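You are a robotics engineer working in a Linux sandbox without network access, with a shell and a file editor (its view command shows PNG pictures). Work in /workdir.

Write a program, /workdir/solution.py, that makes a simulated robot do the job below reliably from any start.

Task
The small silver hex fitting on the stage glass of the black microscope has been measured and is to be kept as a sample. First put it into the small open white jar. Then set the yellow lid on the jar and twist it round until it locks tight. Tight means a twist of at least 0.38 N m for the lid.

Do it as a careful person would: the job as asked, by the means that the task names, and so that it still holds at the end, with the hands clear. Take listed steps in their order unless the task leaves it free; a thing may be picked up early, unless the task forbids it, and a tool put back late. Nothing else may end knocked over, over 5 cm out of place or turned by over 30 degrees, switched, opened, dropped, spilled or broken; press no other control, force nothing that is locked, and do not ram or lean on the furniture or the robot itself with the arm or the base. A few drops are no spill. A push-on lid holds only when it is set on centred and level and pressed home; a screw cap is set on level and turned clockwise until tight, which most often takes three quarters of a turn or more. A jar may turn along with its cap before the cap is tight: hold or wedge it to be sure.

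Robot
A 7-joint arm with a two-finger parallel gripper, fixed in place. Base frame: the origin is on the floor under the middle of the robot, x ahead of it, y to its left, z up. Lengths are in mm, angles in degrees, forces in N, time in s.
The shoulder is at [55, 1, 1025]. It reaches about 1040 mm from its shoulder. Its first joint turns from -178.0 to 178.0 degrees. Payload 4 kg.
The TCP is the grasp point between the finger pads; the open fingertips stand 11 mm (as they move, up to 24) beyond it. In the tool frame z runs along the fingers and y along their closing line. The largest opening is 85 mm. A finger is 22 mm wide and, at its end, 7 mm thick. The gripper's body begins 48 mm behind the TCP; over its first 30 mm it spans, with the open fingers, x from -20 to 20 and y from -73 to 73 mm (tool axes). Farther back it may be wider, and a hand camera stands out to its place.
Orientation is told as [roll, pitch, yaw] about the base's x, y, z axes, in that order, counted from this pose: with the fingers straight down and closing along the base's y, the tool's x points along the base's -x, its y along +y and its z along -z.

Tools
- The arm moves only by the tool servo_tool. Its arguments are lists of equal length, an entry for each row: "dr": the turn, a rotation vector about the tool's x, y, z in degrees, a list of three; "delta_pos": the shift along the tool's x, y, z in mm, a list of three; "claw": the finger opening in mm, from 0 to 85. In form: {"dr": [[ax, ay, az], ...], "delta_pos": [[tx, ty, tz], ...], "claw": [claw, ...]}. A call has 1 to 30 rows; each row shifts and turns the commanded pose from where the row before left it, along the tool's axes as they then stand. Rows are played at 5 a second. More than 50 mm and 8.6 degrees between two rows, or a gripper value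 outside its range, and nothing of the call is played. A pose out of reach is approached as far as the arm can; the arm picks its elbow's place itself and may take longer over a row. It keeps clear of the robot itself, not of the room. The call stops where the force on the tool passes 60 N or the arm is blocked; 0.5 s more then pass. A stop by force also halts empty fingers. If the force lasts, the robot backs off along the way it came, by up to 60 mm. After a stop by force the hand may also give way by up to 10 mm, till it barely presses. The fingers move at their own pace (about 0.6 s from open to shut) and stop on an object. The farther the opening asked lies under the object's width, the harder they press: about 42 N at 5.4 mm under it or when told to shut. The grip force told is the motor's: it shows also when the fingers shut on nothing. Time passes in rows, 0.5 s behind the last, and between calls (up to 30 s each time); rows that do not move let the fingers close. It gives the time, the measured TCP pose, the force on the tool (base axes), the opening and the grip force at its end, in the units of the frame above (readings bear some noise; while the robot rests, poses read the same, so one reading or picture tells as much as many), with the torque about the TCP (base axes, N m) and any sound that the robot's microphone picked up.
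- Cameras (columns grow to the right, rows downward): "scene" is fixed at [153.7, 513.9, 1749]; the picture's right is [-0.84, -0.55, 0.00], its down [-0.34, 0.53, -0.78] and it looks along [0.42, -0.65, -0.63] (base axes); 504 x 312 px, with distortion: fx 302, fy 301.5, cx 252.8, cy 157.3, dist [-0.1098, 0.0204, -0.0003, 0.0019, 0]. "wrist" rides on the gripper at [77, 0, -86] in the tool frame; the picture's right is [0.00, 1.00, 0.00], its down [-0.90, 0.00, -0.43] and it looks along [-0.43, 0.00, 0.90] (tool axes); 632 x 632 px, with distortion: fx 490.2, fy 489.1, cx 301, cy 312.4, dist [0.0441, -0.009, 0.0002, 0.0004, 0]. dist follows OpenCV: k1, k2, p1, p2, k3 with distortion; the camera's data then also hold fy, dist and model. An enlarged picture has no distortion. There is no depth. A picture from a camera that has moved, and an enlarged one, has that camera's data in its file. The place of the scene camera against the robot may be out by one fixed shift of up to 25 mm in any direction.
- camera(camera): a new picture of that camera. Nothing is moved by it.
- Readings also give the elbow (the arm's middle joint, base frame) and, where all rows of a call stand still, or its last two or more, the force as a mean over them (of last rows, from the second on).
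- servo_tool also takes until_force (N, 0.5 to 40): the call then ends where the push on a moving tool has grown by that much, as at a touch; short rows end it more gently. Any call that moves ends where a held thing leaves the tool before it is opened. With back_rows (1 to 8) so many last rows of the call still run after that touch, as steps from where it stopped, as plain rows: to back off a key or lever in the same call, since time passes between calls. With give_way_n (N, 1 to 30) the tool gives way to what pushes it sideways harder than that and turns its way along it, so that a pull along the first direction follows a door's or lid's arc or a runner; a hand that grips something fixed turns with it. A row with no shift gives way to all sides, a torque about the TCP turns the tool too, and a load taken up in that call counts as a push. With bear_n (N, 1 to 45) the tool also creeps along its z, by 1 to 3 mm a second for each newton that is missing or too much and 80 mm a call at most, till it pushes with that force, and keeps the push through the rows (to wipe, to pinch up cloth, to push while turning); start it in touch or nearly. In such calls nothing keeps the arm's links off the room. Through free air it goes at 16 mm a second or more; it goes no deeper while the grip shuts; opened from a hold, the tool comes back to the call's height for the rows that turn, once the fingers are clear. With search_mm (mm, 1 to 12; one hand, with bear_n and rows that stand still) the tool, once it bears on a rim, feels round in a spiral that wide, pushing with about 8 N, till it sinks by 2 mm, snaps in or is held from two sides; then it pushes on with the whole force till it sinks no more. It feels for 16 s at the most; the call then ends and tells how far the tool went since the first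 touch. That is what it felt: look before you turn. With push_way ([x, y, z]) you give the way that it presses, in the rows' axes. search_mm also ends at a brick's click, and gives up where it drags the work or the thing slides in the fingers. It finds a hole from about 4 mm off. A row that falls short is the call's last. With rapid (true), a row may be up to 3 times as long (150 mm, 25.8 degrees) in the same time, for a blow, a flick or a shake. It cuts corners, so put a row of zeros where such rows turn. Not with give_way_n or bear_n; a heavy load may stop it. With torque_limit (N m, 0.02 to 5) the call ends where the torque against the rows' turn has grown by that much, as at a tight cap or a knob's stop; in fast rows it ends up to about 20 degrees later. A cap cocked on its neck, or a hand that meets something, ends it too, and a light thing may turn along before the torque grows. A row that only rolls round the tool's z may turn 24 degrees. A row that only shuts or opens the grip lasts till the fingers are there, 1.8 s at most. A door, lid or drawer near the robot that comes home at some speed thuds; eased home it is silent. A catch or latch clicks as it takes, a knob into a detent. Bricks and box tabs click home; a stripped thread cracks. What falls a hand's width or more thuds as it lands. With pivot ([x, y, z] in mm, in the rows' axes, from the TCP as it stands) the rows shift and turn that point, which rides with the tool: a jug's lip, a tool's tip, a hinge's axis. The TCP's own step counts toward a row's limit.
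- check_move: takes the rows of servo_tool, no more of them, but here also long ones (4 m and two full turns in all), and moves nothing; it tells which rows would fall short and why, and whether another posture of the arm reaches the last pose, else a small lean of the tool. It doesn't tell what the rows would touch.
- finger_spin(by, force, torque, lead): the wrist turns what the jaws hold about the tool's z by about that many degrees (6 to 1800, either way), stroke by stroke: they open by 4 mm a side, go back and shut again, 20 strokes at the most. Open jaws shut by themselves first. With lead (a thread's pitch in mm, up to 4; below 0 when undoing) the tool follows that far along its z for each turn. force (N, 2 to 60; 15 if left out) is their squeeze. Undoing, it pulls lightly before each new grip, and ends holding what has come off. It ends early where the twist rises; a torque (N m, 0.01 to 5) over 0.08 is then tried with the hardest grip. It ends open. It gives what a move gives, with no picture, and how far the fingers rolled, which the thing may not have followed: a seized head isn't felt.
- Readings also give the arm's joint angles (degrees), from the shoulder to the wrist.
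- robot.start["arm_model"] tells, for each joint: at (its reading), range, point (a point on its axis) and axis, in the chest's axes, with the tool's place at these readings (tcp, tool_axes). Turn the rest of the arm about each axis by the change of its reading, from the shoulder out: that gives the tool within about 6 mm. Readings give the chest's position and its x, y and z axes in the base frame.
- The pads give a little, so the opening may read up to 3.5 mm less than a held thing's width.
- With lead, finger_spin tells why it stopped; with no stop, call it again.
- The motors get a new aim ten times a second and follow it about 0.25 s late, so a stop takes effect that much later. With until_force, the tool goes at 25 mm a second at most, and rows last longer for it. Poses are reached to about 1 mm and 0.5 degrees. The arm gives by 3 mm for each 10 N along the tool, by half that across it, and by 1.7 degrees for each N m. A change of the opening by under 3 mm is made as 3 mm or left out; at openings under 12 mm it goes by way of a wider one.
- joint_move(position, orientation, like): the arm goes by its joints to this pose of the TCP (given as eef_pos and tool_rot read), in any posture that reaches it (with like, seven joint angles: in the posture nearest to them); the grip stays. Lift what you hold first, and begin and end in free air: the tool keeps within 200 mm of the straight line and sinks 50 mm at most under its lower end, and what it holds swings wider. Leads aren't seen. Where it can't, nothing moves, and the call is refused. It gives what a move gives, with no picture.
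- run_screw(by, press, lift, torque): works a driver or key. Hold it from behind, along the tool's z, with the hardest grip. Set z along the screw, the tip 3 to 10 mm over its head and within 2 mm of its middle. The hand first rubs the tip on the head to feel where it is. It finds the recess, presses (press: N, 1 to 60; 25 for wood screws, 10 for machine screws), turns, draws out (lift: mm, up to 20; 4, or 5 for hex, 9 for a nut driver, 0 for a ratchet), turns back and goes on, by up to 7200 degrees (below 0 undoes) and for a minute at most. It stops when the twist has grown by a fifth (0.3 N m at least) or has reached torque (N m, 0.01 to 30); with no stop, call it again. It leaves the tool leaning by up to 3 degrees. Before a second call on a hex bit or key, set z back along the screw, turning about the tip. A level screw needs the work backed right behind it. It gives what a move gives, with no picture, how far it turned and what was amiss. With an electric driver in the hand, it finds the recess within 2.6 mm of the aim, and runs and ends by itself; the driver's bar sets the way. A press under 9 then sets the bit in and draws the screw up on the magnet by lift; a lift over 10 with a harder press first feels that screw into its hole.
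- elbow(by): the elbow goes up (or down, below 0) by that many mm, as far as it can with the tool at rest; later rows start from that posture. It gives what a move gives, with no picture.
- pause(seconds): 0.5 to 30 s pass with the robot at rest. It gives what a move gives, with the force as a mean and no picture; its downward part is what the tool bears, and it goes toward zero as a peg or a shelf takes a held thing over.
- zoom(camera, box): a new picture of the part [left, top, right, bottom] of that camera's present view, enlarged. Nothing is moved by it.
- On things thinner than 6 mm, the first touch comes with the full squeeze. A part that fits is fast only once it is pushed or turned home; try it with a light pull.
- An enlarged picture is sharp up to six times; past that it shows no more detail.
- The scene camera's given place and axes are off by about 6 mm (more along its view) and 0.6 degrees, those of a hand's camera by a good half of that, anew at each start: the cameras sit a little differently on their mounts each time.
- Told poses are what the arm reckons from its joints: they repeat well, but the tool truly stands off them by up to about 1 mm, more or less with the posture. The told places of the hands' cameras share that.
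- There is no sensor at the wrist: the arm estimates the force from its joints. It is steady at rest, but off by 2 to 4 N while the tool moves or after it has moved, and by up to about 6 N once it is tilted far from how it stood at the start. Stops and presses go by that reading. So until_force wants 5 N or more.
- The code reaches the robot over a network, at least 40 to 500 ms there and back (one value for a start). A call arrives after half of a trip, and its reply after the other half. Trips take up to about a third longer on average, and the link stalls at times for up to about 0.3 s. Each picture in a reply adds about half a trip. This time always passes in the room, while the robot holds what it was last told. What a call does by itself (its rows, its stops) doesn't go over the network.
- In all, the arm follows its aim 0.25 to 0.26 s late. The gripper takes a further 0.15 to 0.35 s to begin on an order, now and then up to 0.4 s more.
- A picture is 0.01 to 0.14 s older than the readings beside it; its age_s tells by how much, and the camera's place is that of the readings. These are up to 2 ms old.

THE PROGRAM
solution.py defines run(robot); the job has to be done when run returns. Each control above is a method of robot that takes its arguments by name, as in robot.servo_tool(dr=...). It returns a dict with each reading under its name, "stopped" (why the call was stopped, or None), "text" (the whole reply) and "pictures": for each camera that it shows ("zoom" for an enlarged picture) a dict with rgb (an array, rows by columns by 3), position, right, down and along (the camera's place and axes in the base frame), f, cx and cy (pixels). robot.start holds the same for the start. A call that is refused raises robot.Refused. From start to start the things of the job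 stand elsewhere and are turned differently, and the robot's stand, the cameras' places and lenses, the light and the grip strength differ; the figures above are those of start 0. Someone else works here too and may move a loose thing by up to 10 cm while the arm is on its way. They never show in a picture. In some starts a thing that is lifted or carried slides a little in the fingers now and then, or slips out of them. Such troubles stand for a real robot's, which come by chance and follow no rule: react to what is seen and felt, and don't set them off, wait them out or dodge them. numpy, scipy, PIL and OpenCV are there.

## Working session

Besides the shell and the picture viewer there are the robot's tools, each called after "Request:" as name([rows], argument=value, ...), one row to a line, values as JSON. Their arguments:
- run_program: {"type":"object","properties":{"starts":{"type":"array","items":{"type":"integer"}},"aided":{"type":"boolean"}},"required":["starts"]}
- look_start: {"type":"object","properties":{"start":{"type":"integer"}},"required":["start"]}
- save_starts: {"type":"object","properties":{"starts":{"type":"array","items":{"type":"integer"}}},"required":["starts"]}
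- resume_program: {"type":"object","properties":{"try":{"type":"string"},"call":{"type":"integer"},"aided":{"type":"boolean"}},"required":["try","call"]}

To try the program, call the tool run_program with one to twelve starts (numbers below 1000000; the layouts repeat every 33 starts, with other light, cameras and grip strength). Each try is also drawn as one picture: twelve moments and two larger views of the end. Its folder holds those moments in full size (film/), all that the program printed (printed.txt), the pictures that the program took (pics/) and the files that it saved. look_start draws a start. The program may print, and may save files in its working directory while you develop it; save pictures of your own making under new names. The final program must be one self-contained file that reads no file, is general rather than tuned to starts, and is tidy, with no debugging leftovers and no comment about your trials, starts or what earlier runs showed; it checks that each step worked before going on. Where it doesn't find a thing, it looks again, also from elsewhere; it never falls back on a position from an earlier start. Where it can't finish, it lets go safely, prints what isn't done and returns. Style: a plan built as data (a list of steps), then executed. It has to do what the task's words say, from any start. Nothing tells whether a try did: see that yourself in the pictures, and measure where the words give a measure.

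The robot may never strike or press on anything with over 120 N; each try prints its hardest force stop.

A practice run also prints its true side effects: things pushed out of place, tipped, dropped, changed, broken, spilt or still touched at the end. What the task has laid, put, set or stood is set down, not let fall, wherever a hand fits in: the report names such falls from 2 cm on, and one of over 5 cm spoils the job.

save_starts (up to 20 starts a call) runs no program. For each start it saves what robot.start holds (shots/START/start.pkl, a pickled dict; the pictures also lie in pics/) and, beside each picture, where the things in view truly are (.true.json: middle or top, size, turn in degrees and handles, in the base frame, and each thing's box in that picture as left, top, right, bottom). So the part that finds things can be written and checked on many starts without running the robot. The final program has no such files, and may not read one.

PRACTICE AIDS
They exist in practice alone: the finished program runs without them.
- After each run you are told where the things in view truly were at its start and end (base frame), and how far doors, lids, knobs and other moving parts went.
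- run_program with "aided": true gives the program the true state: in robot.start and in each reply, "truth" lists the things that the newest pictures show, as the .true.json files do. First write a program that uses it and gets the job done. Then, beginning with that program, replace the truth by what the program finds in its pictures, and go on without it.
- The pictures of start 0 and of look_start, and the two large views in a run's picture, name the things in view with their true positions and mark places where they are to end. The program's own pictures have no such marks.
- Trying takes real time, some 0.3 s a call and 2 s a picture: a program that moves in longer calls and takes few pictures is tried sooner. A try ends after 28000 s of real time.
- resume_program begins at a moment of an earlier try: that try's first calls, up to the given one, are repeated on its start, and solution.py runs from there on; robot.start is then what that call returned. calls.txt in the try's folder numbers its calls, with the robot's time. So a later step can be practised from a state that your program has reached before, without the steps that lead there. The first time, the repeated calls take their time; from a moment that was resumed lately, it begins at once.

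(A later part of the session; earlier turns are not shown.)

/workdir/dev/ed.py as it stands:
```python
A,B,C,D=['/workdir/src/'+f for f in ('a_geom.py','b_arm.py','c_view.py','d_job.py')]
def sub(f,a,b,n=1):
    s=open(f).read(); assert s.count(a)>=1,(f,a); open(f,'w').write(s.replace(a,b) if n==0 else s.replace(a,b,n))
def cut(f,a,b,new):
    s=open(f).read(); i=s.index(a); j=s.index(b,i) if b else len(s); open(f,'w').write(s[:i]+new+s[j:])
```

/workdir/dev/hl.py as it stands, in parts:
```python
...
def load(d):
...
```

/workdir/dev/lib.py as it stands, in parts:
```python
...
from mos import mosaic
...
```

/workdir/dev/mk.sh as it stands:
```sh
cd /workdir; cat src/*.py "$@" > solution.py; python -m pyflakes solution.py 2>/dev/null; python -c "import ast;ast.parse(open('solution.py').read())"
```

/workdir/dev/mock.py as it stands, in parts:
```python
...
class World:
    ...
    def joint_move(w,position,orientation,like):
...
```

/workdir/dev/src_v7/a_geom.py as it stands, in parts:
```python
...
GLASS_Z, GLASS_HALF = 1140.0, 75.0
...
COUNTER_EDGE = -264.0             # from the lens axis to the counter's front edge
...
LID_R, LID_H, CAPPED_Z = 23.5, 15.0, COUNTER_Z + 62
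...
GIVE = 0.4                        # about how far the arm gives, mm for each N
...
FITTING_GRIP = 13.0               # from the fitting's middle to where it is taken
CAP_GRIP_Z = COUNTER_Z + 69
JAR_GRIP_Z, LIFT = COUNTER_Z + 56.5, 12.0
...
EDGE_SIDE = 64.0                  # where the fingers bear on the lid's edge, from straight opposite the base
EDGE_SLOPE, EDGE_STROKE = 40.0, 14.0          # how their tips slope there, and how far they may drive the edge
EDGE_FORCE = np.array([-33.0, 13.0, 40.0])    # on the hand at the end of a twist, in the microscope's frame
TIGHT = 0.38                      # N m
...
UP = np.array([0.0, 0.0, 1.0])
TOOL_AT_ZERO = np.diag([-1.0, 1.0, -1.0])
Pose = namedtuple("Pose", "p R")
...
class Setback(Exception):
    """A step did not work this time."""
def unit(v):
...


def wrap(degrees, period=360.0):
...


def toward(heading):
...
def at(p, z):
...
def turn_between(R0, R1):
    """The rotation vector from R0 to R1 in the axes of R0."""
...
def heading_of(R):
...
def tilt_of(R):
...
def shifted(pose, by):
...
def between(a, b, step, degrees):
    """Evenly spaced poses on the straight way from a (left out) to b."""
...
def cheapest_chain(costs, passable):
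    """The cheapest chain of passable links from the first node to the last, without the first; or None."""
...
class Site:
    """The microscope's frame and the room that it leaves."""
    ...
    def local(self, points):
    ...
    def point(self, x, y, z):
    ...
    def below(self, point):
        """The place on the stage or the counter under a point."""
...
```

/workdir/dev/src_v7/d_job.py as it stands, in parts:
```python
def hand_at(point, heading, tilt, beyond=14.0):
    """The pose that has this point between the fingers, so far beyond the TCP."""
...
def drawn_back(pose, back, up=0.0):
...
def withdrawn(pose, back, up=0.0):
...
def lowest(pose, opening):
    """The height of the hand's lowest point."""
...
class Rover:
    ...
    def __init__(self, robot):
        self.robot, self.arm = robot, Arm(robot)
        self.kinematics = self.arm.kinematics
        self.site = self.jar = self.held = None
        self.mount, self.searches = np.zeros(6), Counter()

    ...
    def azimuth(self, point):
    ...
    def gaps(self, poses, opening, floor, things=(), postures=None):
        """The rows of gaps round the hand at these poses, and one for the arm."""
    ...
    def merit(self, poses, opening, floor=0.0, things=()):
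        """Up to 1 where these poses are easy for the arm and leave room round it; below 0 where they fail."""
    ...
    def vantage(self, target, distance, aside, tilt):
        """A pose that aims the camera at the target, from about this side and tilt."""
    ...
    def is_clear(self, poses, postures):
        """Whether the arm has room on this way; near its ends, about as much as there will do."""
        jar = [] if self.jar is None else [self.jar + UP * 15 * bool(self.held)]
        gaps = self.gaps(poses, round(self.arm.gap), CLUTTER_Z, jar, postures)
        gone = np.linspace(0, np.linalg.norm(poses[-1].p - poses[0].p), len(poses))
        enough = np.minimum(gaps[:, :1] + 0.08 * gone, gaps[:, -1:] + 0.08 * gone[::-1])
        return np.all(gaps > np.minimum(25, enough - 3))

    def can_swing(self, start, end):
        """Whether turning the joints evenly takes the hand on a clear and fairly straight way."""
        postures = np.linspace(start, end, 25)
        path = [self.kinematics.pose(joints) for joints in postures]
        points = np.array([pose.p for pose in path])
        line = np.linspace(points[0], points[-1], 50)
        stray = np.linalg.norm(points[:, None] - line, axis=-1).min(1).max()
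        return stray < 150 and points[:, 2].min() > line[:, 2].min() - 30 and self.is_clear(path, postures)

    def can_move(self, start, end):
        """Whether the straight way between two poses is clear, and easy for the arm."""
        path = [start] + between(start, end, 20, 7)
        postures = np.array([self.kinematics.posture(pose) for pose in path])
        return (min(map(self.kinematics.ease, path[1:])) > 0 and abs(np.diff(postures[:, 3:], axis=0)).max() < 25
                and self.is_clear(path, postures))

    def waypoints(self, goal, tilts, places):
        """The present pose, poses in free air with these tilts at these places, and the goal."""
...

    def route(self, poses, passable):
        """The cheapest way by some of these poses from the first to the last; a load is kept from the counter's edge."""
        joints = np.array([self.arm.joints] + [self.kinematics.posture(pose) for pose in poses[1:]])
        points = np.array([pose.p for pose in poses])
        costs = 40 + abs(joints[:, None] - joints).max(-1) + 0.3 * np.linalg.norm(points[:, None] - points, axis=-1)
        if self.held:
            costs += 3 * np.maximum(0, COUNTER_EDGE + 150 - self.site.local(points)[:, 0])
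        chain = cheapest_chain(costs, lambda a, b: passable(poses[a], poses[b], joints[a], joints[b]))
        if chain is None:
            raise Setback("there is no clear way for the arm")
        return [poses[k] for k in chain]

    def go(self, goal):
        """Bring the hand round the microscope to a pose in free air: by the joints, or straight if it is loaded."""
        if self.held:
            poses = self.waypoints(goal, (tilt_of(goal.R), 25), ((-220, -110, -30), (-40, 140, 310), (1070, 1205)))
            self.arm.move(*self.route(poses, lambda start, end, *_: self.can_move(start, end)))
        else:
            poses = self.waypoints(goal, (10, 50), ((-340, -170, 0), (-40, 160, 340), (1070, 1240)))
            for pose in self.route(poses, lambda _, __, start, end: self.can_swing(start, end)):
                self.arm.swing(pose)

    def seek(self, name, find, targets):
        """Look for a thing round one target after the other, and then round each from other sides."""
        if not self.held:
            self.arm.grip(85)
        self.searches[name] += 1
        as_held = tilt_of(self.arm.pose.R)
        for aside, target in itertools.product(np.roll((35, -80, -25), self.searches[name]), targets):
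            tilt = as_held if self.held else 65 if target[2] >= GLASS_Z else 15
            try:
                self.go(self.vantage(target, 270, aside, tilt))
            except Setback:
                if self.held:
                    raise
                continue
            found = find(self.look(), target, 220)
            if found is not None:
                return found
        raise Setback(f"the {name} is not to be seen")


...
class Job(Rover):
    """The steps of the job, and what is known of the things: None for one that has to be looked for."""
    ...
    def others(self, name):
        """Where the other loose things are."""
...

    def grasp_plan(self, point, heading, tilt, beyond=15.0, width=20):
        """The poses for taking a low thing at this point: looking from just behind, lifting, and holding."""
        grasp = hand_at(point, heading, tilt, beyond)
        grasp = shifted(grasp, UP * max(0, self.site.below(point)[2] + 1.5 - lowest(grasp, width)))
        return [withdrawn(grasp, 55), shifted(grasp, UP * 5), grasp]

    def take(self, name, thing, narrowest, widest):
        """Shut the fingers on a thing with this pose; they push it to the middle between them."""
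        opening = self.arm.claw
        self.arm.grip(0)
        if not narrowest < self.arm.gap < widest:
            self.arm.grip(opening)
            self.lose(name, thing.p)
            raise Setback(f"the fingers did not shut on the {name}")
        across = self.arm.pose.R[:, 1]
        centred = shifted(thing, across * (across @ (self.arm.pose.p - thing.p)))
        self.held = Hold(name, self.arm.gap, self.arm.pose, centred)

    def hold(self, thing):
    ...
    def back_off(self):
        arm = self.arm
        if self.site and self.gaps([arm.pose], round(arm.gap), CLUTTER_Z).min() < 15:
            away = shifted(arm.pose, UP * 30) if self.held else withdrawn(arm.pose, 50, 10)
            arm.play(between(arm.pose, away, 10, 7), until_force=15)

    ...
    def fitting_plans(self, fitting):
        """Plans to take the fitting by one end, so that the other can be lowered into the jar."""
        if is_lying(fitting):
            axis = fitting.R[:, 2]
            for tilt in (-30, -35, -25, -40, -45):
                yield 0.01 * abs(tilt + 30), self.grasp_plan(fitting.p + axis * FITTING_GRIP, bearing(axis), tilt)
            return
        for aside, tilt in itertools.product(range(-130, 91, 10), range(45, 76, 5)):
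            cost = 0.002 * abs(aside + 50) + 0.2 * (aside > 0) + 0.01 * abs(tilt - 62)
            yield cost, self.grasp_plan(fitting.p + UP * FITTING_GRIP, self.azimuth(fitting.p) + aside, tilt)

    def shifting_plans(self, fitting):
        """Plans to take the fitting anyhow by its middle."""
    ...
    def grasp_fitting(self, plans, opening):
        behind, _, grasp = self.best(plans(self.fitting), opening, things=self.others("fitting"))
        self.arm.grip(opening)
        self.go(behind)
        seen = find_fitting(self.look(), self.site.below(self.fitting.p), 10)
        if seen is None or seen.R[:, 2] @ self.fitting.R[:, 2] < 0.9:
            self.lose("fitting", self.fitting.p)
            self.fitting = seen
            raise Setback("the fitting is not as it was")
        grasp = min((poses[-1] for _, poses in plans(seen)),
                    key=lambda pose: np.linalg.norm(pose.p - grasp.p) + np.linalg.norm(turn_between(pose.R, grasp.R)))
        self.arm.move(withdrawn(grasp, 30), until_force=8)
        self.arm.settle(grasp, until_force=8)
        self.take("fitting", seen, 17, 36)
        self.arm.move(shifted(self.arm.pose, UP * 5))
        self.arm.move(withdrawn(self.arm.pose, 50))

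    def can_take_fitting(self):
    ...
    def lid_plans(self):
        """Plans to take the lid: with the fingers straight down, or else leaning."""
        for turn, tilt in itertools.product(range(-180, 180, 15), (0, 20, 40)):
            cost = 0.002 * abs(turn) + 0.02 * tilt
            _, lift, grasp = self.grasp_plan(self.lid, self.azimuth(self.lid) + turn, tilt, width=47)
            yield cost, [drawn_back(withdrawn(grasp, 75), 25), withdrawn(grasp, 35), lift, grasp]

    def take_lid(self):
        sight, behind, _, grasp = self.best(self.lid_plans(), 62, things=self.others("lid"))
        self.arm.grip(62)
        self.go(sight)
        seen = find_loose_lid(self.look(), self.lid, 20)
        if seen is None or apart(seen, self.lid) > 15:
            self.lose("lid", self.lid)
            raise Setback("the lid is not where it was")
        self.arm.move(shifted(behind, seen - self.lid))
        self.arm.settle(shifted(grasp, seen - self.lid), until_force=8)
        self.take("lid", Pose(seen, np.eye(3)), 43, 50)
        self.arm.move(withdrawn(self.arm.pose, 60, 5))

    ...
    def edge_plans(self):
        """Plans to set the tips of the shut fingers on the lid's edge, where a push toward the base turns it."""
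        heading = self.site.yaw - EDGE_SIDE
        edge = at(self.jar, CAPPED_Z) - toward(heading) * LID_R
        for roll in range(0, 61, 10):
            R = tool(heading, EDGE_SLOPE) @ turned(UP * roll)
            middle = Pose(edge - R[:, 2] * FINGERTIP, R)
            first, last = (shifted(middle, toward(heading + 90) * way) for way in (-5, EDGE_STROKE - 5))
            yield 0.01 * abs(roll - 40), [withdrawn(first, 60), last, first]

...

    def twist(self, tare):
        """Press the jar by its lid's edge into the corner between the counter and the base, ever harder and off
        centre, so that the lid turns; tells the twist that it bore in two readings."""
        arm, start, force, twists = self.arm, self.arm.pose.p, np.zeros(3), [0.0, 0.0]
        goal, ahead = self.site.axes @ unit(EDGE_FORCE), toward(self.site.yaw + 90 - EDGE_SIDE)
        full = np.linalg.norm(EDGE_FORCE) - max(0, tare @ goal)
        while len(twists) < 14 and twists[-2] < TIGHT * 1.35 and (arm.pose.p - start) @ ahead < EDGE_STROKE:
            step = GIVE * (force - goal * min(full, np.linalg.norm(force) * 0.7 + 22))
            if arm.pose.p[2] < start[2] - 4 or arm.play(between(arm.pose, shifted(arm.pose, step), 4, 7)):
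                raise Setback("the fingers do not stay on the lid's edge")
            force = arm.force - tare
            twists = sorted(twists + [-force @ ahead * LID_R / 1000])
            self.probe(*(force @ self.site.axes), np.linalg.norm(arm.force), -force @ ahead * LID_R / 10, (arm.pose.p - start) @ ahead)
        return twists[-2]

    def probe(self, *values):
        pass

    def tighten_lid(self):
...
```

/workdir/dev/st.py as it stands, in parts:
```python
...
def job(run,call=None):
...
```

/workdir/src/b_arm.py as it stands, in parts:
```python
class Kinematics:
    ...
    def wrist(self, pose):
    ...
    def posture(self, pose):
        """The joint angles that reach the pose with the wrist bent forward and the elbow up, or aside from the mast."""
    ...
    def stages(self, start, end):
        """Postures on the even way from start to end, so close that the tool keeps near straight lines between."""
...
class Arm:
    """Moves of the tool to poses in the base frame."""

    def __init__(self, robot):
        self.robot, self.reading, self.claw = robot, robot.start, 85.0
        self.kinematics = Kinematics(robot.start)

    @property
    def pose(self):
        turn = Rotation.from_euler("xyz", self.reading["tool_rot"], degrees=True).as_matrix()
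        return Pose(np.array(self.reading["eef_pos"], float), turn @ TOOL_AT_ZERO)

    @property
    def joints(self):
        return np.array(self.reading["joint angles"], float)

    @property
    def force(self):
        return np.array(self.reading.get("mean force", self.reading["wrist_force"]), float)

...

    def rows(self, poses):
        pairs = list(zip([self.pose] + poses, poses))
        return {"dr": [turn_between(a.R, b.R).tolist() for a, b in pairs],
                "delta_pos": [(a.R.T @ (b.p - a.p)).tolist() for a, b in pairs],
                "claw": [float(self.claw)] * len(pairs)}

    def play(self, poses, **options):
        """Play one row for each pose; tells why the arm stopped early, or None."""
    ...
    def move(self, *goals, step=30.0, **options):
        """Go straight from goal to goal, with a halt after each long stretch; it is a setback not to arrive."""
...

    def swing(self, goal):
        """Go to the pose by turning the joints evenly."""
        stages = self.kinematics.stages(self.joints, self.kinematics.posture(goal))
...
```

```bash
cd /workdir; cat > /tmp/e.py <<'E'
exec(open('dev/ed.py').read())
s=open(B).read(); i=s.index('    def swing(self, goal):')
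open(B,'w').write(s[:i]+'''    def swing(self, pose, joints=None):
        """Go by the joints to the pose, in this posture or the usual one."""
        joints = self.kinematics.posture(pose) if joints is None else joints
        angles = Rotation.from_matrix(pose.R @ TOOL_AT_ZERO).as_euler("xyz", degrees=True)
        self.reading = self.robot.joint_move(position=pose.p.tolist(), orientation=angles.tolist(),
                                             like=joints.tolist())
        if self.reading["stopped"]:
            raise Setback(f"the arm did not get there ({self.reading['stopped']})")
''')
sub(D,"self.mount, self.searches = np.zeros(6), Counter()","self.mount, self.searches, self.refused = np.zeros(6), Counter(), []")
sub(D,'''        gone = np.linspace(0, np.linalg.norm(poses[-1].p - poses[0].p), len(poses))
        enough = np.minimum(gaps[:, :1] + 0.08 * gone, gaps[:, -1:] + 0.08 * gone[::-1])
''','''        gone = np.cumsum([0] + [np.linalg.norm(b.p - a.p) for a, b in zip(poses, poses[1:])])
        enough = np.minimum(gaps[:, :1] + 0.08 * gone, gaps[:, -1:] + 0.08 * (gone[-1] - gone))
''')
cut(D,"    def can_swing(self, start, end):","    def can_move(",'''    def can_swing(self, start, end):
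        """Whether turning the joints evenly takes the arm on a clear way, and not one that the robot has refused."""
        postures = np.linspace(start, end, 20 + int(abs(end - start).max() / 8))
        return (not any(np.allclose((start, end), way, atol=8) for way in self.refused)
                and self.is_clear([self.kinematics.pose(joints) for joints in postures], postures))

''')
cut(D,"    def route(self, poses, passable):","    def seek(",'''    def route(self, poses, passable):
        """The cheapest way by some of these poses from the first to the last, or None; a load is kept back from the
        counter's edge."""
        joints = np.array([self.arm.joints] + [self.kinematics.posture(pose) for pose in poses[1:]])
        points = np.array([pose.p for pose in poses])
        costs = 40 + abs(joints[:, None] - joints).max(-1) + 0.3 * np.linalg.norm(points[:, None] - points, axis=-1)
        if self.held:
            costs += 3 * np.maximum(0, COUNTER_EDGE + 150 - self.site.local(points)[:, 0])
        chain = cheapest_chain(costs, lambda a, b: passable(poses[a], poses[b], joints[a], joints[b]))
        return chain and [poses[k] for k in chain]

    def swing_to(self, goal):
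        """Try to reach a pose by the joints; tells whether that worked."""
        poses = self.waypoints(goal, (10, 50), ((-340, -170, 0), (-40, 160, 340), (1070, 1240)))
        way = self.route(poses, lambda _, __, start, end: self.can_swing(start, end))
        for pose in way or ():
            start, end = self.arm.joints, self.kinematics.posture(pose)
            try:
                for joints in self.kinematics.stages(start, end)[:-1]:
                    self.arm.swing(self.kinematics.pose(joints), joints)
                self.arm.swing(pose)
            except self.robot.Refused:
                self.refused.append((start, end))
                return False
        return bool(way)

    def go(self, goal):
        """Bring the hand round the microscope to a pose in free air: by the joints if it is empty, else straight."""
        if self.held or not self.swing_to(goal):
            poses = self.waypoints(goal, (tilt_of(goal.R), 25), ((-220, -110, -30), (-40, 140, 310), (1070, 1205)))
            way = self.route(poses, lambda start, end, *_: self.can_move(start, end))
            if way is None:
                raise Setback("there is no clear way for the arm")
            self.arm.move(*way)

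''')
cut(D,"    def grasp_plan(","    def take(",'''    def grasp_plan(self, point, heading, tilt, beyond=15.0, width=20):
        """The poses for taking a low thing at this point: looking from just behind, and hovering over the hold."""
        grasp, floor = hand_at(point, heading, tilt, beyond), self.site.below(point)[2]
        grasp = shifted(grasp, UP * max(0, floor + 1.5 - lowest(grasp, width), floor + 4 - lowest(grasp, 0)))
        return [withdrawn(grasp, 55), shifted(grasp, UP * HOVER)]

''')
sub(A,"CAP_GRIP_Z =","HOVER = 5.0                       # how far a thing is lifted straight up before it is drawn away\nCAP_GRIP_Z =")
sub(D,'''itertools.product(range(-130, 91, 10), range(45, 76, 5)):''','''itertools.product(range(-130, 91, 5), (45, 52, 58, 62, 66, 70, 73)):''')
sub(D,'''        behind, _, grasp = self.best(plans(self.fitting), opening, things=self.others("fitting"))''','''        behind, hover = self.best(plans(self.fitting), opening, things=self.others("fitting"))''')
sub(D,'''        grasp = min((poses[-1] for _, poses in plans(seen)),
                    key=lambda pose: np.linalg.norm(pose.p - grasp.p) + np.linalg.norm(turn_between(pose.R, grasp.R)))
''','''        hover = min((poses[-1] for _, poses in plans(seen)),
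                    key=lambda pose: np.linalg.norm(pose.p - hover.p) + np.linalg.norm(turn_between(pose.R, hover.R)))
        grasp = shifted(hover, -UP * HOVER)
''')
sub(D,'''        self.arm.move(shifted(self.arm.pose, UP * 5))
''','''        self.arm.move(hover)
''')
sub(D,'''            _, lift, grasp = self.grasp_plan(self.lid, self.azimuth(self.lid) + turn, tilt, width=47)
            yield cost, [drawn_back(withdrawn(grasp, 75), 25), withdrawn(grasp, 35), lift, grasp]''','''            grasp = shifted(self.grasp_plan(self.lid, self.azimuth(self.lid) + turn, tilt, width=47)[1], -UP * HOVER)
            yield cost, [drawn_back(withdrawn(grasp, 75), 25), withdrawn(grasp, 35), grasp]''')
sub(D,"sight, behind, _, grasp = self.best(self.lid_plans()","sight, behind, grasp = self.best(self.lid_plans()")
E
python /tmp/e.py; cat > dev/reach.py <<'E'
exec(open('/workdir/dev/st.py').read())
from multiprocessing import Pool
SITES=pickle.load(open('/workdir/dev/sites2.pkl','rb')); LAY=pickle.load(open('/workdir/dev/layouts.pkl','rb'))
def one(s):
    class R: start=pickle.load(open(f'/workdir/shots/{s}/start.pkl','rb'))
    j=Job(R()); j.site=Site(*SITES[s]); f=j.site.local(np.array(LAY[s]['fit'],float))
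    def m(p):
        j.fitting=Pose(at(p,1155),np.eye(3))
        if j.can_take_fitting(): return 'T'
        return 's' if any(j.merit(ps,50)>0 for _,ps in j.shifting_plans(j.fitting)) else '.'
    j.fitting=Pose(at(LAY[s]['fit'],1155),np.eye(3))
    best=max(j.merit(ps,38) for _,ps in j.fitting_plans(j.fitting))
    return s,f[:2].round(),round(best,2),j.site.local(j.kinematics.shoulder)[:2].round(),[''.join(m(j.site.point(x,y,1155)) for y in range(120,-121,-30)) for x in range(90,-31,-30)] if len(sys.argv)>2 else ''
with Pool() as p:
    for r in p.map(one,eval(sys.argv[1]),1): print(*r)
E
time python dev/reach.py "range(33)" | sort -k5 -n | awk '{printf "%s | ", $0} NR%3==0{print ""}'
```

```text
0 [-22. -34.] 1 [-630.  201.]  | 1 [11. 41.] 1 [-597.  209.]  | 11 [-45.  55.] 1 [-580.  251.]  | 
13 [-47.  56.] 1 [-680.  251.]  | 14 [-1. 29.] 1 [-530.  351.]  | 15 [-12.  49.] 1 [-680.  251.]  | 
16 [36. 22.] 1 [-680.  251.]  | 17 [33. -8.] 0.48 [-647.  244.]  | 19 [37.  2.] 0.32 [-795.  250.]  | 
2 [-50. -25.] 1 [-747.  293.]  | 20 [-33.  42.] 1 [-548.  508.]  | 21 [48. -8.] 0.74 [-547.  308.]  | 
22 [-38. -53.] 1 [-488.  394.]  | 23 [-4. 60.] 1 [-680.  251.]  | 24 [36. 54.] 1 [-580.  301.]  | 
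25 [59. -4.] 0.61 [-678.  335.]  | 26 [34. 33.] 1 [-630.  301.]  | 27 [-26. -52.] 1 [-630.  251.]  | 
28 [-37.  54.] 1 [-680.  201.]  | 30 [14. -7.] 0.68 [-630.  251.]  | 31 [-20.  35.] 1 [-580.  201.]  | 
32 [-48.  23.] 1 [-630.  251.]  | 5 [-34.  49.] 1 [-680.  251.]  | 6 [-9. -7.] 1 [-630.  201.]  | 
8 [20.  3.] 0.74 [-630.  301.]  | 9 [-57. -51.] 1 [-630.  201.]  | 7 [ 49. -12.] 0.44 [-530.  -49.]  | 
18 [ 22. -15.] 0.56 [-680.  251.]  | 29 [ 31. -14.] 0.6 [-498.  458.]  | 10 [ -4. -17.] 1 [-630.  251.]  | 
12 [ 15. -32.] 1 [-630.  -49.]  | 3 [ 40. -42.] 1 [-529.  152.]  | 4 [ 3. 42.] 1 [-680.  251.]  | 
real	0m11.256s
user	0m19.924s
sys	0m0.287s
```

```bash
cd /workdir; python dev/reach.py "[19,2,13,0,3,7,22,20]" 1; cat > /tmp/a.py <<'E'
exec(open('/workdir/dev/st.py').read())
j=job('075_start19'); K=j.kinematics
for name,op in (('fitting_plans',38),('shifting_plans',50)):
  R=[]
  for c,ps in getattr(j,name)(j.fitting):
    R.append((min(min(map(K.ease,ps)),(j.gaps(ps,op,0).min()-3)/17),min(map(K.ease,ps)),j.gaps(ps,op,0).min(1),wrap(heading_of(ps[-1].R)-j.site.yaw),tilt_of(ps[-1].R),np.linalg.norm(K.wrist(ps[-1])),K.posture(ps[-1]).round()))
  for r in sorted(R,key=lambda r:-r[0])[:3]: print(*[np.round(x,2) for x in r])
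E
python /tmp/a.py; grep -B3 -h "not as it was" runs/0[67]*/log.txt | grep -E "PIC|find_fit" | sed -E 's/<[a-z_<]*//; s/ jar.*//' | cut -c1-120 | paste - - | tail -14
```

```text
19 [37.  2.] 0.32 [-795.  250.] ['TTTTT.sTT', 'TTTTs.TTT', 'TTTTTTTTT', 'TTTTTTTTT', 'TTTTTTTTT']
2 [-50. -25.] 1 [-747.  293.] ['TTTTTsTTT', 'TTTTT.TTT', 'TTTTTTTTT', 'TTTTTTTTT', 'TTTTTTTTT']
13 [-47.  56.] 1 [-680.  251.] ['TTTTTTTTT', 'TTTTTTTTT', 'TTTTTTTTT', 'TTTTTTTTT', 'TTTTTTTTT']
0 [-22. -34.] 1 [-630.  201.] ['TTTTTTTTT', 'TTTTTTTTT', 'TTTTTTTTT', 'TTTTTTTTT', 'TTTTTTTTT']
3 [ 40. -42.] 1 [-529.  152.] ['TTTTTTTTT', 'TTTTTTTTT', 'TTTTTTTTT', 'TTTTTTTTT', 'TTTTTTTTT']
7 [ 49. -12.] 0.44 [-530.  -49.] ['TTTTTTTTT', 'TTTTTTTTT', 'TTTTTTTTT', 'TTTTTTTTT', 'TTTTTTTTT']
22 [-38. -53.] 1 [-488.  394.] ['TTTTTTTTT', 'TTTTTTTTT', 'TTTTTTTTT', 'TTTTTTTTT', 'TTTTTTTTT']
20 [-33.  42.] 1 [-548.  508.] ['TTTTTTTTT', 'TTTTTTTTT', 'TTTTTTTTT', 'TTTTTTTTT', 'TTTTTTTTT']
0.17 0.31 [   5.9  1149.64   56.55] -56.61 73.0 705.34 [-44.  56.   0.  33.  69.  60. -78.]
0.0 0.61 [   3.06 1149.64   56.68] -51.61 73.0 684.73 [-45.  51.   0.  43.  71.  52. -82.]
-0.01 -0.01 [   8.89 1149.64   57.78] -61.61 73.0 727.52 [-43.  63.   0.  17.  67.  68. -72.]
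0.35 1 [   9.   1149.     58.79] -46.0 75.0 655.11 [-47.  46.   0.  55.  79.  43. -89.]
0.12 0.12 [   9.   1149.     56.69] -61.0 75.0 718.42 [-42.  60.  -0.  25.  71.  66. -77.]
0.08 0.08 [   9.   1149.     53.98] -61.0 75.0 721.28 [-43.  61.  -0.  23.  71.  66. -76.]
171 PIC 42 grasp_fitting | fit[594, 45, 929]y-96t1	    find_fitting (array([594. ,  44.1, 929. ]), 'axis', array([0., 0.])) [0.23, 0.0] 0.4s
224 PIC 54 grasp_fitting | fit[797, -13, 929]y-111t0	    find_fitting (array([796.2, -13.7, 929. ]), 'axis', array([0., 0.])) [0.21, 180.0] 0.4s
229 PIC 55 grasp_fitting | fit[797, -13, 929]y-111t0	    find_fitting (array([796.6, -13.7, 929. ]), 'axis', array([0., 0.])) [0.21, 0.0] 0.5s
30 PIC 8 grasp_fitting | fit[603, -286, 1155]y-176t0	    find_fitting None [0.09, 99.0] 0.3s
170 PIC 35 grasp_fitting | fit[671, -114, 926]y-112t99	    find_fitting None [0.33, 99.0] 0.3s
48 PIC 11 grasp_fitting | fit[677, -252, 1155]y-31t0	    find_fitting None [0.23, 99.0] 0.5s
126 PIC 26 grasp_fitting | fit[534, -102, 926]y106t99	    find_fitting None [0.45, 180.0] 0.7s
161 PIC 34 grasp_fitting | fit[534, -102, 926]y106t99	    find_fitting None [0.47, 99.0] 0.7s
177 PIC 37 grasp_fitting | fit[534, -102, 926]y106t99	    find_fitting None [0.39, 180.0] 0.6s
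223 PIC 47 grasp_fitting | fit[534, -102, 926]y106t99	    find_fitting None [0.38, 99.0] 0.5s
298 PIC 64 grasp_fitting | fit[534, -102, 926]y106t99	    find_fitting None [0.45, 180.0] 0.4s
314 PIC 67 grasp_fitting | fit[534, -102, 926]y106t99	    find_fitting None [0.39, 180.0] 0.4s
51 PIC 12 grasp_fitting | fit[328, -718, 1155]y-107t0	    find_fitting None [0.42, 180.0] 0.3s
```

```bash
cd /workdir; sed -n '/STEP twist/,/STEP wedge/p' runs/075_start21/log.txt | grep -v " rest<" | sed -E 's/ q \[[^]]*\]//; s/<[a-z_]*<[a-z_]* / /; s/ +/ /g' | cut -c1-210 | head -44; python dev/tw.py 075
```

```text
STEP twist the lid tight call 143
144 t293 servo grip [ 488.6 59.3 1083.9] h56.8 t30.1 r-0.0 F [ 0.9 -0.5 0.7] Tz -0.2 g 61.6 0.1 
145 t295 joint swing [ 488.5 59.7 1154.5] h56.6 t30.0 r0.1 F [-0.7 0.6 -1.8] Tz -0.25 g 61.6 0.1 
146 t306 joint swing [ 433.9 110. 1039.7] h-51.8 t39.8 r-23.6 F [ 0.1 -0.3 -0.3] Tz 0.09 g 61.6 0.0 
148 PIC 25 tighten_lid<action | fit[516, 85, 933]y-91t0 jar[509, 90, 943]y-137t0 lid[509, 90, 968]y-97t0 REL 40
 find_lid [508.1 89.9 968.5] [0.8, 0.51] 0.0s
149 t310 servo grip [ 434. 110. 1039.8] h-51.8 t39.8 r-23.6 F [ 0.1 -0.3 -0.3] Tz 0.09 g 0.0 18.7 
150 t312 servo move [ 469.2 97.8 1001.1] h-51.8 t39.8 r-23.5 F [-0.7 0.7 1.9] Tz -0.05 g 0.0 18.8 
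152 t316 servo feel [469.6 98.6 991.7] h-51.7 t40.2 r-23.9 F [-0.4 1.7 1.7] Tz -0.15 g 0.0 18.5 stopped in row 8: the force on the tool changed by as much as was asked; the commanded pose now lies on the row's 
153 t317 servo twist [471.6 98.2 991.2] h-51.9 t40.5 r-24.0 F [-11.8 0.9 13. ] Tz -0.4 g 0.0 18.6 
# probe [-7.7 7.9 11.1 17.6 8.1 0.3]
154 t318 servo twist [472.4 100.2 990.9] h-52.1 t40.9 r-24.1 F [-18.9 -4.7 23.5] Tz -0.25 g 0.0 14.0 
# probe [-16.7 9. 21.6 30.5 26. 2.4]
155 t319 servo twist [473.7 102.7 990.5] h-52.0 t41.2 r-24.2 F [-24.5 -8.8 31.2] Tz -0.13 g 0.0 14.4 
# probe [-23.5 10. 29.3 40.6 39.4 5.2]
156 t320 servo twist [480.1 106. 988.6] h-51.8 t41.6 r-24.5 F [-18.3 -2.8 33.1] Tz -0.28 g 0.0 14.3 
# probe [-14.9 9.9 31.2 37.9 21.3 10.4]
157 t321 servo twist [481.9 108.1 988.2] h-52.2 t41.8 r-24.4 F [-26.1 -3.7 34.5] Tz -0.47 g 0.0 14.4 
# probe [-21.1 14.8 32.6 43.4 29.3 13. ]
158 t322 servo twist [487.8 109.4 977.6] h-52.7 t40.3 r-24.0 F [ 0.1 0.6 -0.7] Tz -0.16 g 0.0 19.0 stops so far: 1, the hardest at 60 N stopped in row 2: the force on the tool passed its limit at 60 N (the read
twist the lid tight: the fingers do not stay on the lid's edge
159 t324 servo recover [487.7 109.7 977.5] h-52.7 t40.3 r-23.9 F [-0.3 0.4 -0.8] Tz -0.05 g 0.0 19.0 stops so far: 1, the hardest at 60 N
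STEP twist the lid tight call 159
160 t329 servo grip [475.2 93.1 965.8] h-51.7 t40.4 r-23.3 F [-26.1 -21.2 -13.5] Tz 0.78 g 52.0 0.1 stops so far: 1, the hardest at 60 N
161 t331 joint swing [ 433.5 110.4 1040. ] h-51.6 t40.3 r-23.8 F [ 1.3 3.4 -1.6] Tz -0.41 g 60.0 0.2 stops so far: 1, the hardest at 60 N
163 PIC 26 tighten_lid<action | fit[526, 73, 933]y-106t0 jar[523, 75, 943]y-157t0 lid[523, 75, 968]y-130t0 REL 27
 find_lid [521.5 75.6 968.5] [0.8, 0.49] 0.0s
twist the lid tight: the jar is not where it was
164 t334 servo recover [ 433.5 110.4 1040. ] h-51.7 t40.2 r-23.7 F [ 1.3 3.4 -1.6] Tz -0.39 g 60.0 0.0 stops so far: 1, the hardest at 60 N
STEP find the jar call 164
165 t335 servo grip [ 433.6 110.4 1040.1] h-51.8 t39.8 r-23.7 F [ 2.7 3. -1. ] Tz -0.37 g 85.1 0.1 stops so far: 1, the hardest at 60 N
166 t340 joint swing [ 450.4 99. 1064.9] h-8.6 t34.7 r-0.1 F [-0.2 0.2 -1.5] Tz -0.14 g 85.1 0.0 stops so far: 1, the hardest at 60 N
168 PIC 27 seek | fit[526, 73, 933]y-106t0 jar[523, 75, 943]y-157t0 lid[523, 75, 968]y-130t0 REL 27
 find_lid [522.1 75. 968.5] [0.73, 0.51] 0.0s
STEP wedge the jar call 168
STEP twist the lid tight call 188
189 t376 servo grip [ 487.3 57.6 1084.8] h57.0 t29.8 r-0.1 F [-0.5 -0.2 -0.1] Tz -0.28 g 61.6 0.2 stops so far: 1, the hardest at 60 N
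190 t378 joint swing [ 487.6 57.7 1155.1] h57.0 t29.8 r-0.1 F [ 0.8 0.7 -0.7] Tz -0.27 g 62.1 0.1 stops so far: 1, the hardest at 60 N
191 t389 joint swing [ 433.3 109.6 1039.9] h-51.8 t39.9 r-23.5 F [0.2 0. 0.4] Tz -0.12 g 62.1 0.0 stops so far: 1, the hardest at 60 N
193 PIC 31 tighten_lid<action | fit[513, 88, 933]y-75t0 jar[509, 89, 943]y-126t0 lid[509, 89, 968]y-99t0 REL 27
 find_lid [507.8 88.7 968.5] [0.8, 0.52] 0.0s
194 t392 servo grip [ 433.4 109.4 1039.8] h-51.8 t39.9 r-23.5 F [ 0.2 -0.1 0.4] Tz -0.11 g 0.0 19.0 stops so far: 1, the hardest at 60 N
195 t395 servo move [ 469.6 96.2 1001. ] h-51.9 t40.0 r-23.7 F [0.1 1.8 0.2] Tz -0.11 g 0.0 20.1 stops so far: 1, the hardest at 60 N
197 t398 servo feel [470.4 96.9 992.2] h-51.9 t40.0 r-23.8 F [-1. 1.2 1.8] Tz 0.04 g 0.0 19.1 stops so far: 1, the hardest at 60 N stopped in row 8: the force on the tool changed by as much as was asked; the co
075_start14 z [993.4] err [1.3 1. ] REL [-89, -102] moved [-1. -8.] sink 2.6
     T 13 27 35 40 42 10 | s 1 3 4 6 9 19
075_start14 z [992.1] err [0.4 1.9] REL [-102, -103] moved [ 1. -7.] sink 2.5
     T 14 31 40 48 48 48 47 49 48 45 44 | s 1 2 2 3 4 5 7 8 9 12 15
075_start14 z [992.0] err [0.2 1.9] REL [-103, -103] moved [-0. -5.] sink 1.7
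     T 15 28 42 49 54 50 52 | s 0 0 1 1 1 2 3
075_start16 z [993.1] err [0.8 0.6] REL [-133, -144] moved [ 0. -5.] sink 1.2
     T 13 24 30 34 34 | s 1 4 8 11 15
075_start16 z [992.4] err [0.1 1. ] REL [-144, -145] moved [ 0. -4.] sink 0.8
     T 20 34 44 52 53 | s 1 2 2 2 2
075_start16 z [992.6] err [0.6 1.3] REL [-145, -145] moved [-0. -5.] sink 0.8
     T 17 32 42 52 57 | s 1 2 2 2 2
075_start17 z [992.7] err [-0.5  0.8] REL [-3, -15] moved [-0. -6.] sink 1.7
     T 10 26 34 42 42 45 46 | s 3 4 7 9 11 13 14
075_start17 z [992.1] err [-0.1  0.5] REL [-15, -16] moved [-2. -2.] sink 0.6
     T 16 34 43 51 57 | s 1 2 2 2 3
075_start18 z [994.7] err [1.  0.7] REL [79, 69] moved [-3. -7.] sink 2.9
     T 13 25 31 29 10 | s 1 4 7 11 19
075_start18 z [992.5] err [0.3 1.6] REL [69, 64] moved [ 2. -2.] sink 1.8
     T 14 30 39 44 44 38 43 42 | s 2 3 4 6 8 12 14 17
075_start18 z [992.2] err [-0.2  1.5] REL [64, 64] moved [ 0. -3.] sink 0.7
     T 17 33 45 52 54 | s 1 1 2 2 2
075_start21 z [991.7] err [-1.4 -0.6] REL [40] moved [0. 0.] sink 14.1
     T 8 26 39 21 29 | s 0 2 5 10 13
075_start21 z [992.2] err [-1.7 -0.8] REL [27, 27] moved [ 5. -3.] sink 1.7
     T 12 28 41 51 56 59 | s 1 2 2 2 2 3
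075_start21 z [991.8] err [-2.2 -0.9] REL [27, 27] moved [ 2. -2.] sink 1.5
     T 18 34 42 51 54 52 | s 1 2 2 2 2 3
```

```bash
cd /workdir; cat > /tmp/e.py <<'E'
exec(open('dev/ed.py').read())
sub(A,'''EDGE_SLOPE, EDGE_STROKE = 40.0, 14.0          # how their tips slope there, and how far they may drive the edge
''','''EDGE_SLOPE = 40.0                 # how their tips slope there
EDGE_STROKE = (-2.5, 7.0)         # from where to where they drive the edge, along its tangent there
''')
sub(B,'''    def rows(self, poses):''','''    @property
    def opening(self):
        return max(1, round(self.gap))

    def rows(self, poses):''')
sub(D,"round(self.arm.gap)","self.arm.opening")
sub(D,"round(arm.gap)","arm.opening")
sub(D,"for way in (-5, EDGE_STROKE - 5))","for way in EDGE_STROKE)")
cut(D,"    def twist(self, tare):","    def probe(",'''    def twist(self, tare):
        """Press the jar by its lid's edge into the corner between the counter and the base, ever harder and off
        centre, so that the lid turns; tells the twist that it bore in two readings."""
        arm, start, heading = self.arm, self.arm.pose.p, self.site.yaw + 90 - EDGE_SIDE
        goal, force, twists = self.site.axes @ unit(EDGE_FORCE), np.zeros(3), [0.0, 0.0]
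        full = np.linalg.norm(EDGE_FORCE) - max(0, tare @ goal)
        while len(twists) < 14 and twists[-2] < TIGHT * 1.35:
            step = GIVE * (force - goal * min(full, np.linalg.norm(force) * 0.7 + 20))
            if arm.play(between(arm.pose, shifted(arm.pose, step), 4, 7)):
                raise Setback("the fingers do not stay on the lid's edge")
            force, way = arm.force - tare, EDGE_STROKE[0] + (arm.pose.p - start) @ toward(heading)
            twists = sorted(twists + [-force @ toward(heading - np.degrees(way / LID_R)) * LID_R / 1000])
            self.probe(*(force @ self.site.axes), np.linalg.norm(arm.force), -force @ toward(heading - np.degrees(way / LID_R)) * LID_R / 10, way)
            if way > EDGE_STROKE[1] or arm.pose.p[2] < start[2] - 2.5:
                break
        return twists[-2]

''')
E
python /tmp/e.py; python - <<'E'
exec(open('/workdir/dev/lib.py').read())
# sign check of the tangent: contact at u along 'ahead'
h=-64; ahead=toward(h+90); c=-toward(h)*23.5
for u in (-5,0,7):
    p=-toward(h)*np.sqrt(23.5**2-u*u)+ahead*u; F=np.array([33,-13,0.])
    print(u, -np.cross(p,F)[2]/1000, F@toward(h+90-np.degrees(u/23.5))*23.5/1000)
E
grep -n "torque" src/*.py; time python dev/mock.py "range(33)" "[0]"
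```

```text
-5 0.4194465266841422 0.4206264256848651
0 0.5630923975609409 0.5630923975609409
7 0.7205852132275106 0.718654526592944
src/b_arm.py:86:    def torque(self):
src/b_arm.py:87:        return np.array(self.reading["ft_torque"], float)
0 bad of 33
real	4m31.056s
user	7m25.781s
sys	0m3.106s
```

```bash
cd /workdir; cat > /tmp/a.py <<'E'
exec(open('/workdir/dev/st.py').read())
for call in (49,52,55):
    j=job('075_start22',call); K=j.kinematics; t=time.process_time()
    goal=j.vantage(at(j.site.origin,GLASS_Z),270,-25,65)
    poses=j.waypoints(goal,(10,50),((-340,-170,0),(-40,160,340),(1070,1240)))
    r=j.route(poses,lambda _,__,a,b:j.can_swing(a,b)); q=j.arm.joints
    print(q,j.arm.pose.p,time.process_time()-t)
    for p in r or []:
        print('  ',p.p.round(),K.posture(p).round(),len(K.stages(q,K.posture(p)))); q=K.posture(p)
    poses = j.waypoints(goal, (tilt_of(goal.R), 25), ((-220, -110, -30), (-40, 140, 310), (1070, 1205)))
    way = j.route(poses, lambda start, end, *_: j.can_move(start, end)); print('  straight',way and len(way),time.process_time()-t)
E
python /tmp/a.py; sh dev/mk.sh dev/harness.py
```

```text
[-30.    5.4 -74.1 122.6 125.2 -56.2 -71.4] [ 138.8  377.2 1069.6] 5.369832338
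  straight 3 6.372979561
[-32.8  -5.9 -58.5 117.8 123.6 -78.8 -66.8] [ 157.9  343.9 1111.8] 5.336118439
  straight 2 5.882470463000001
[-30.8  -8.1 -46.6 111.7 126.4 -91.2 -67.5] [ 176.4  310.8 1153.8] 3.7702457329999994
   [ 484.  319. 1240.] [ 37.  29.  -0.  33.   0. 109.  -0.] 2
   [ 333.  433. 1312.] [   1.   14. -103.   91.   78.   80.  -83.] 2
   [ 333.  433. 1242.] [  5.  16. -98. 103.  82.  77. -96.] 1
  straight 2 4.150446752000001
```

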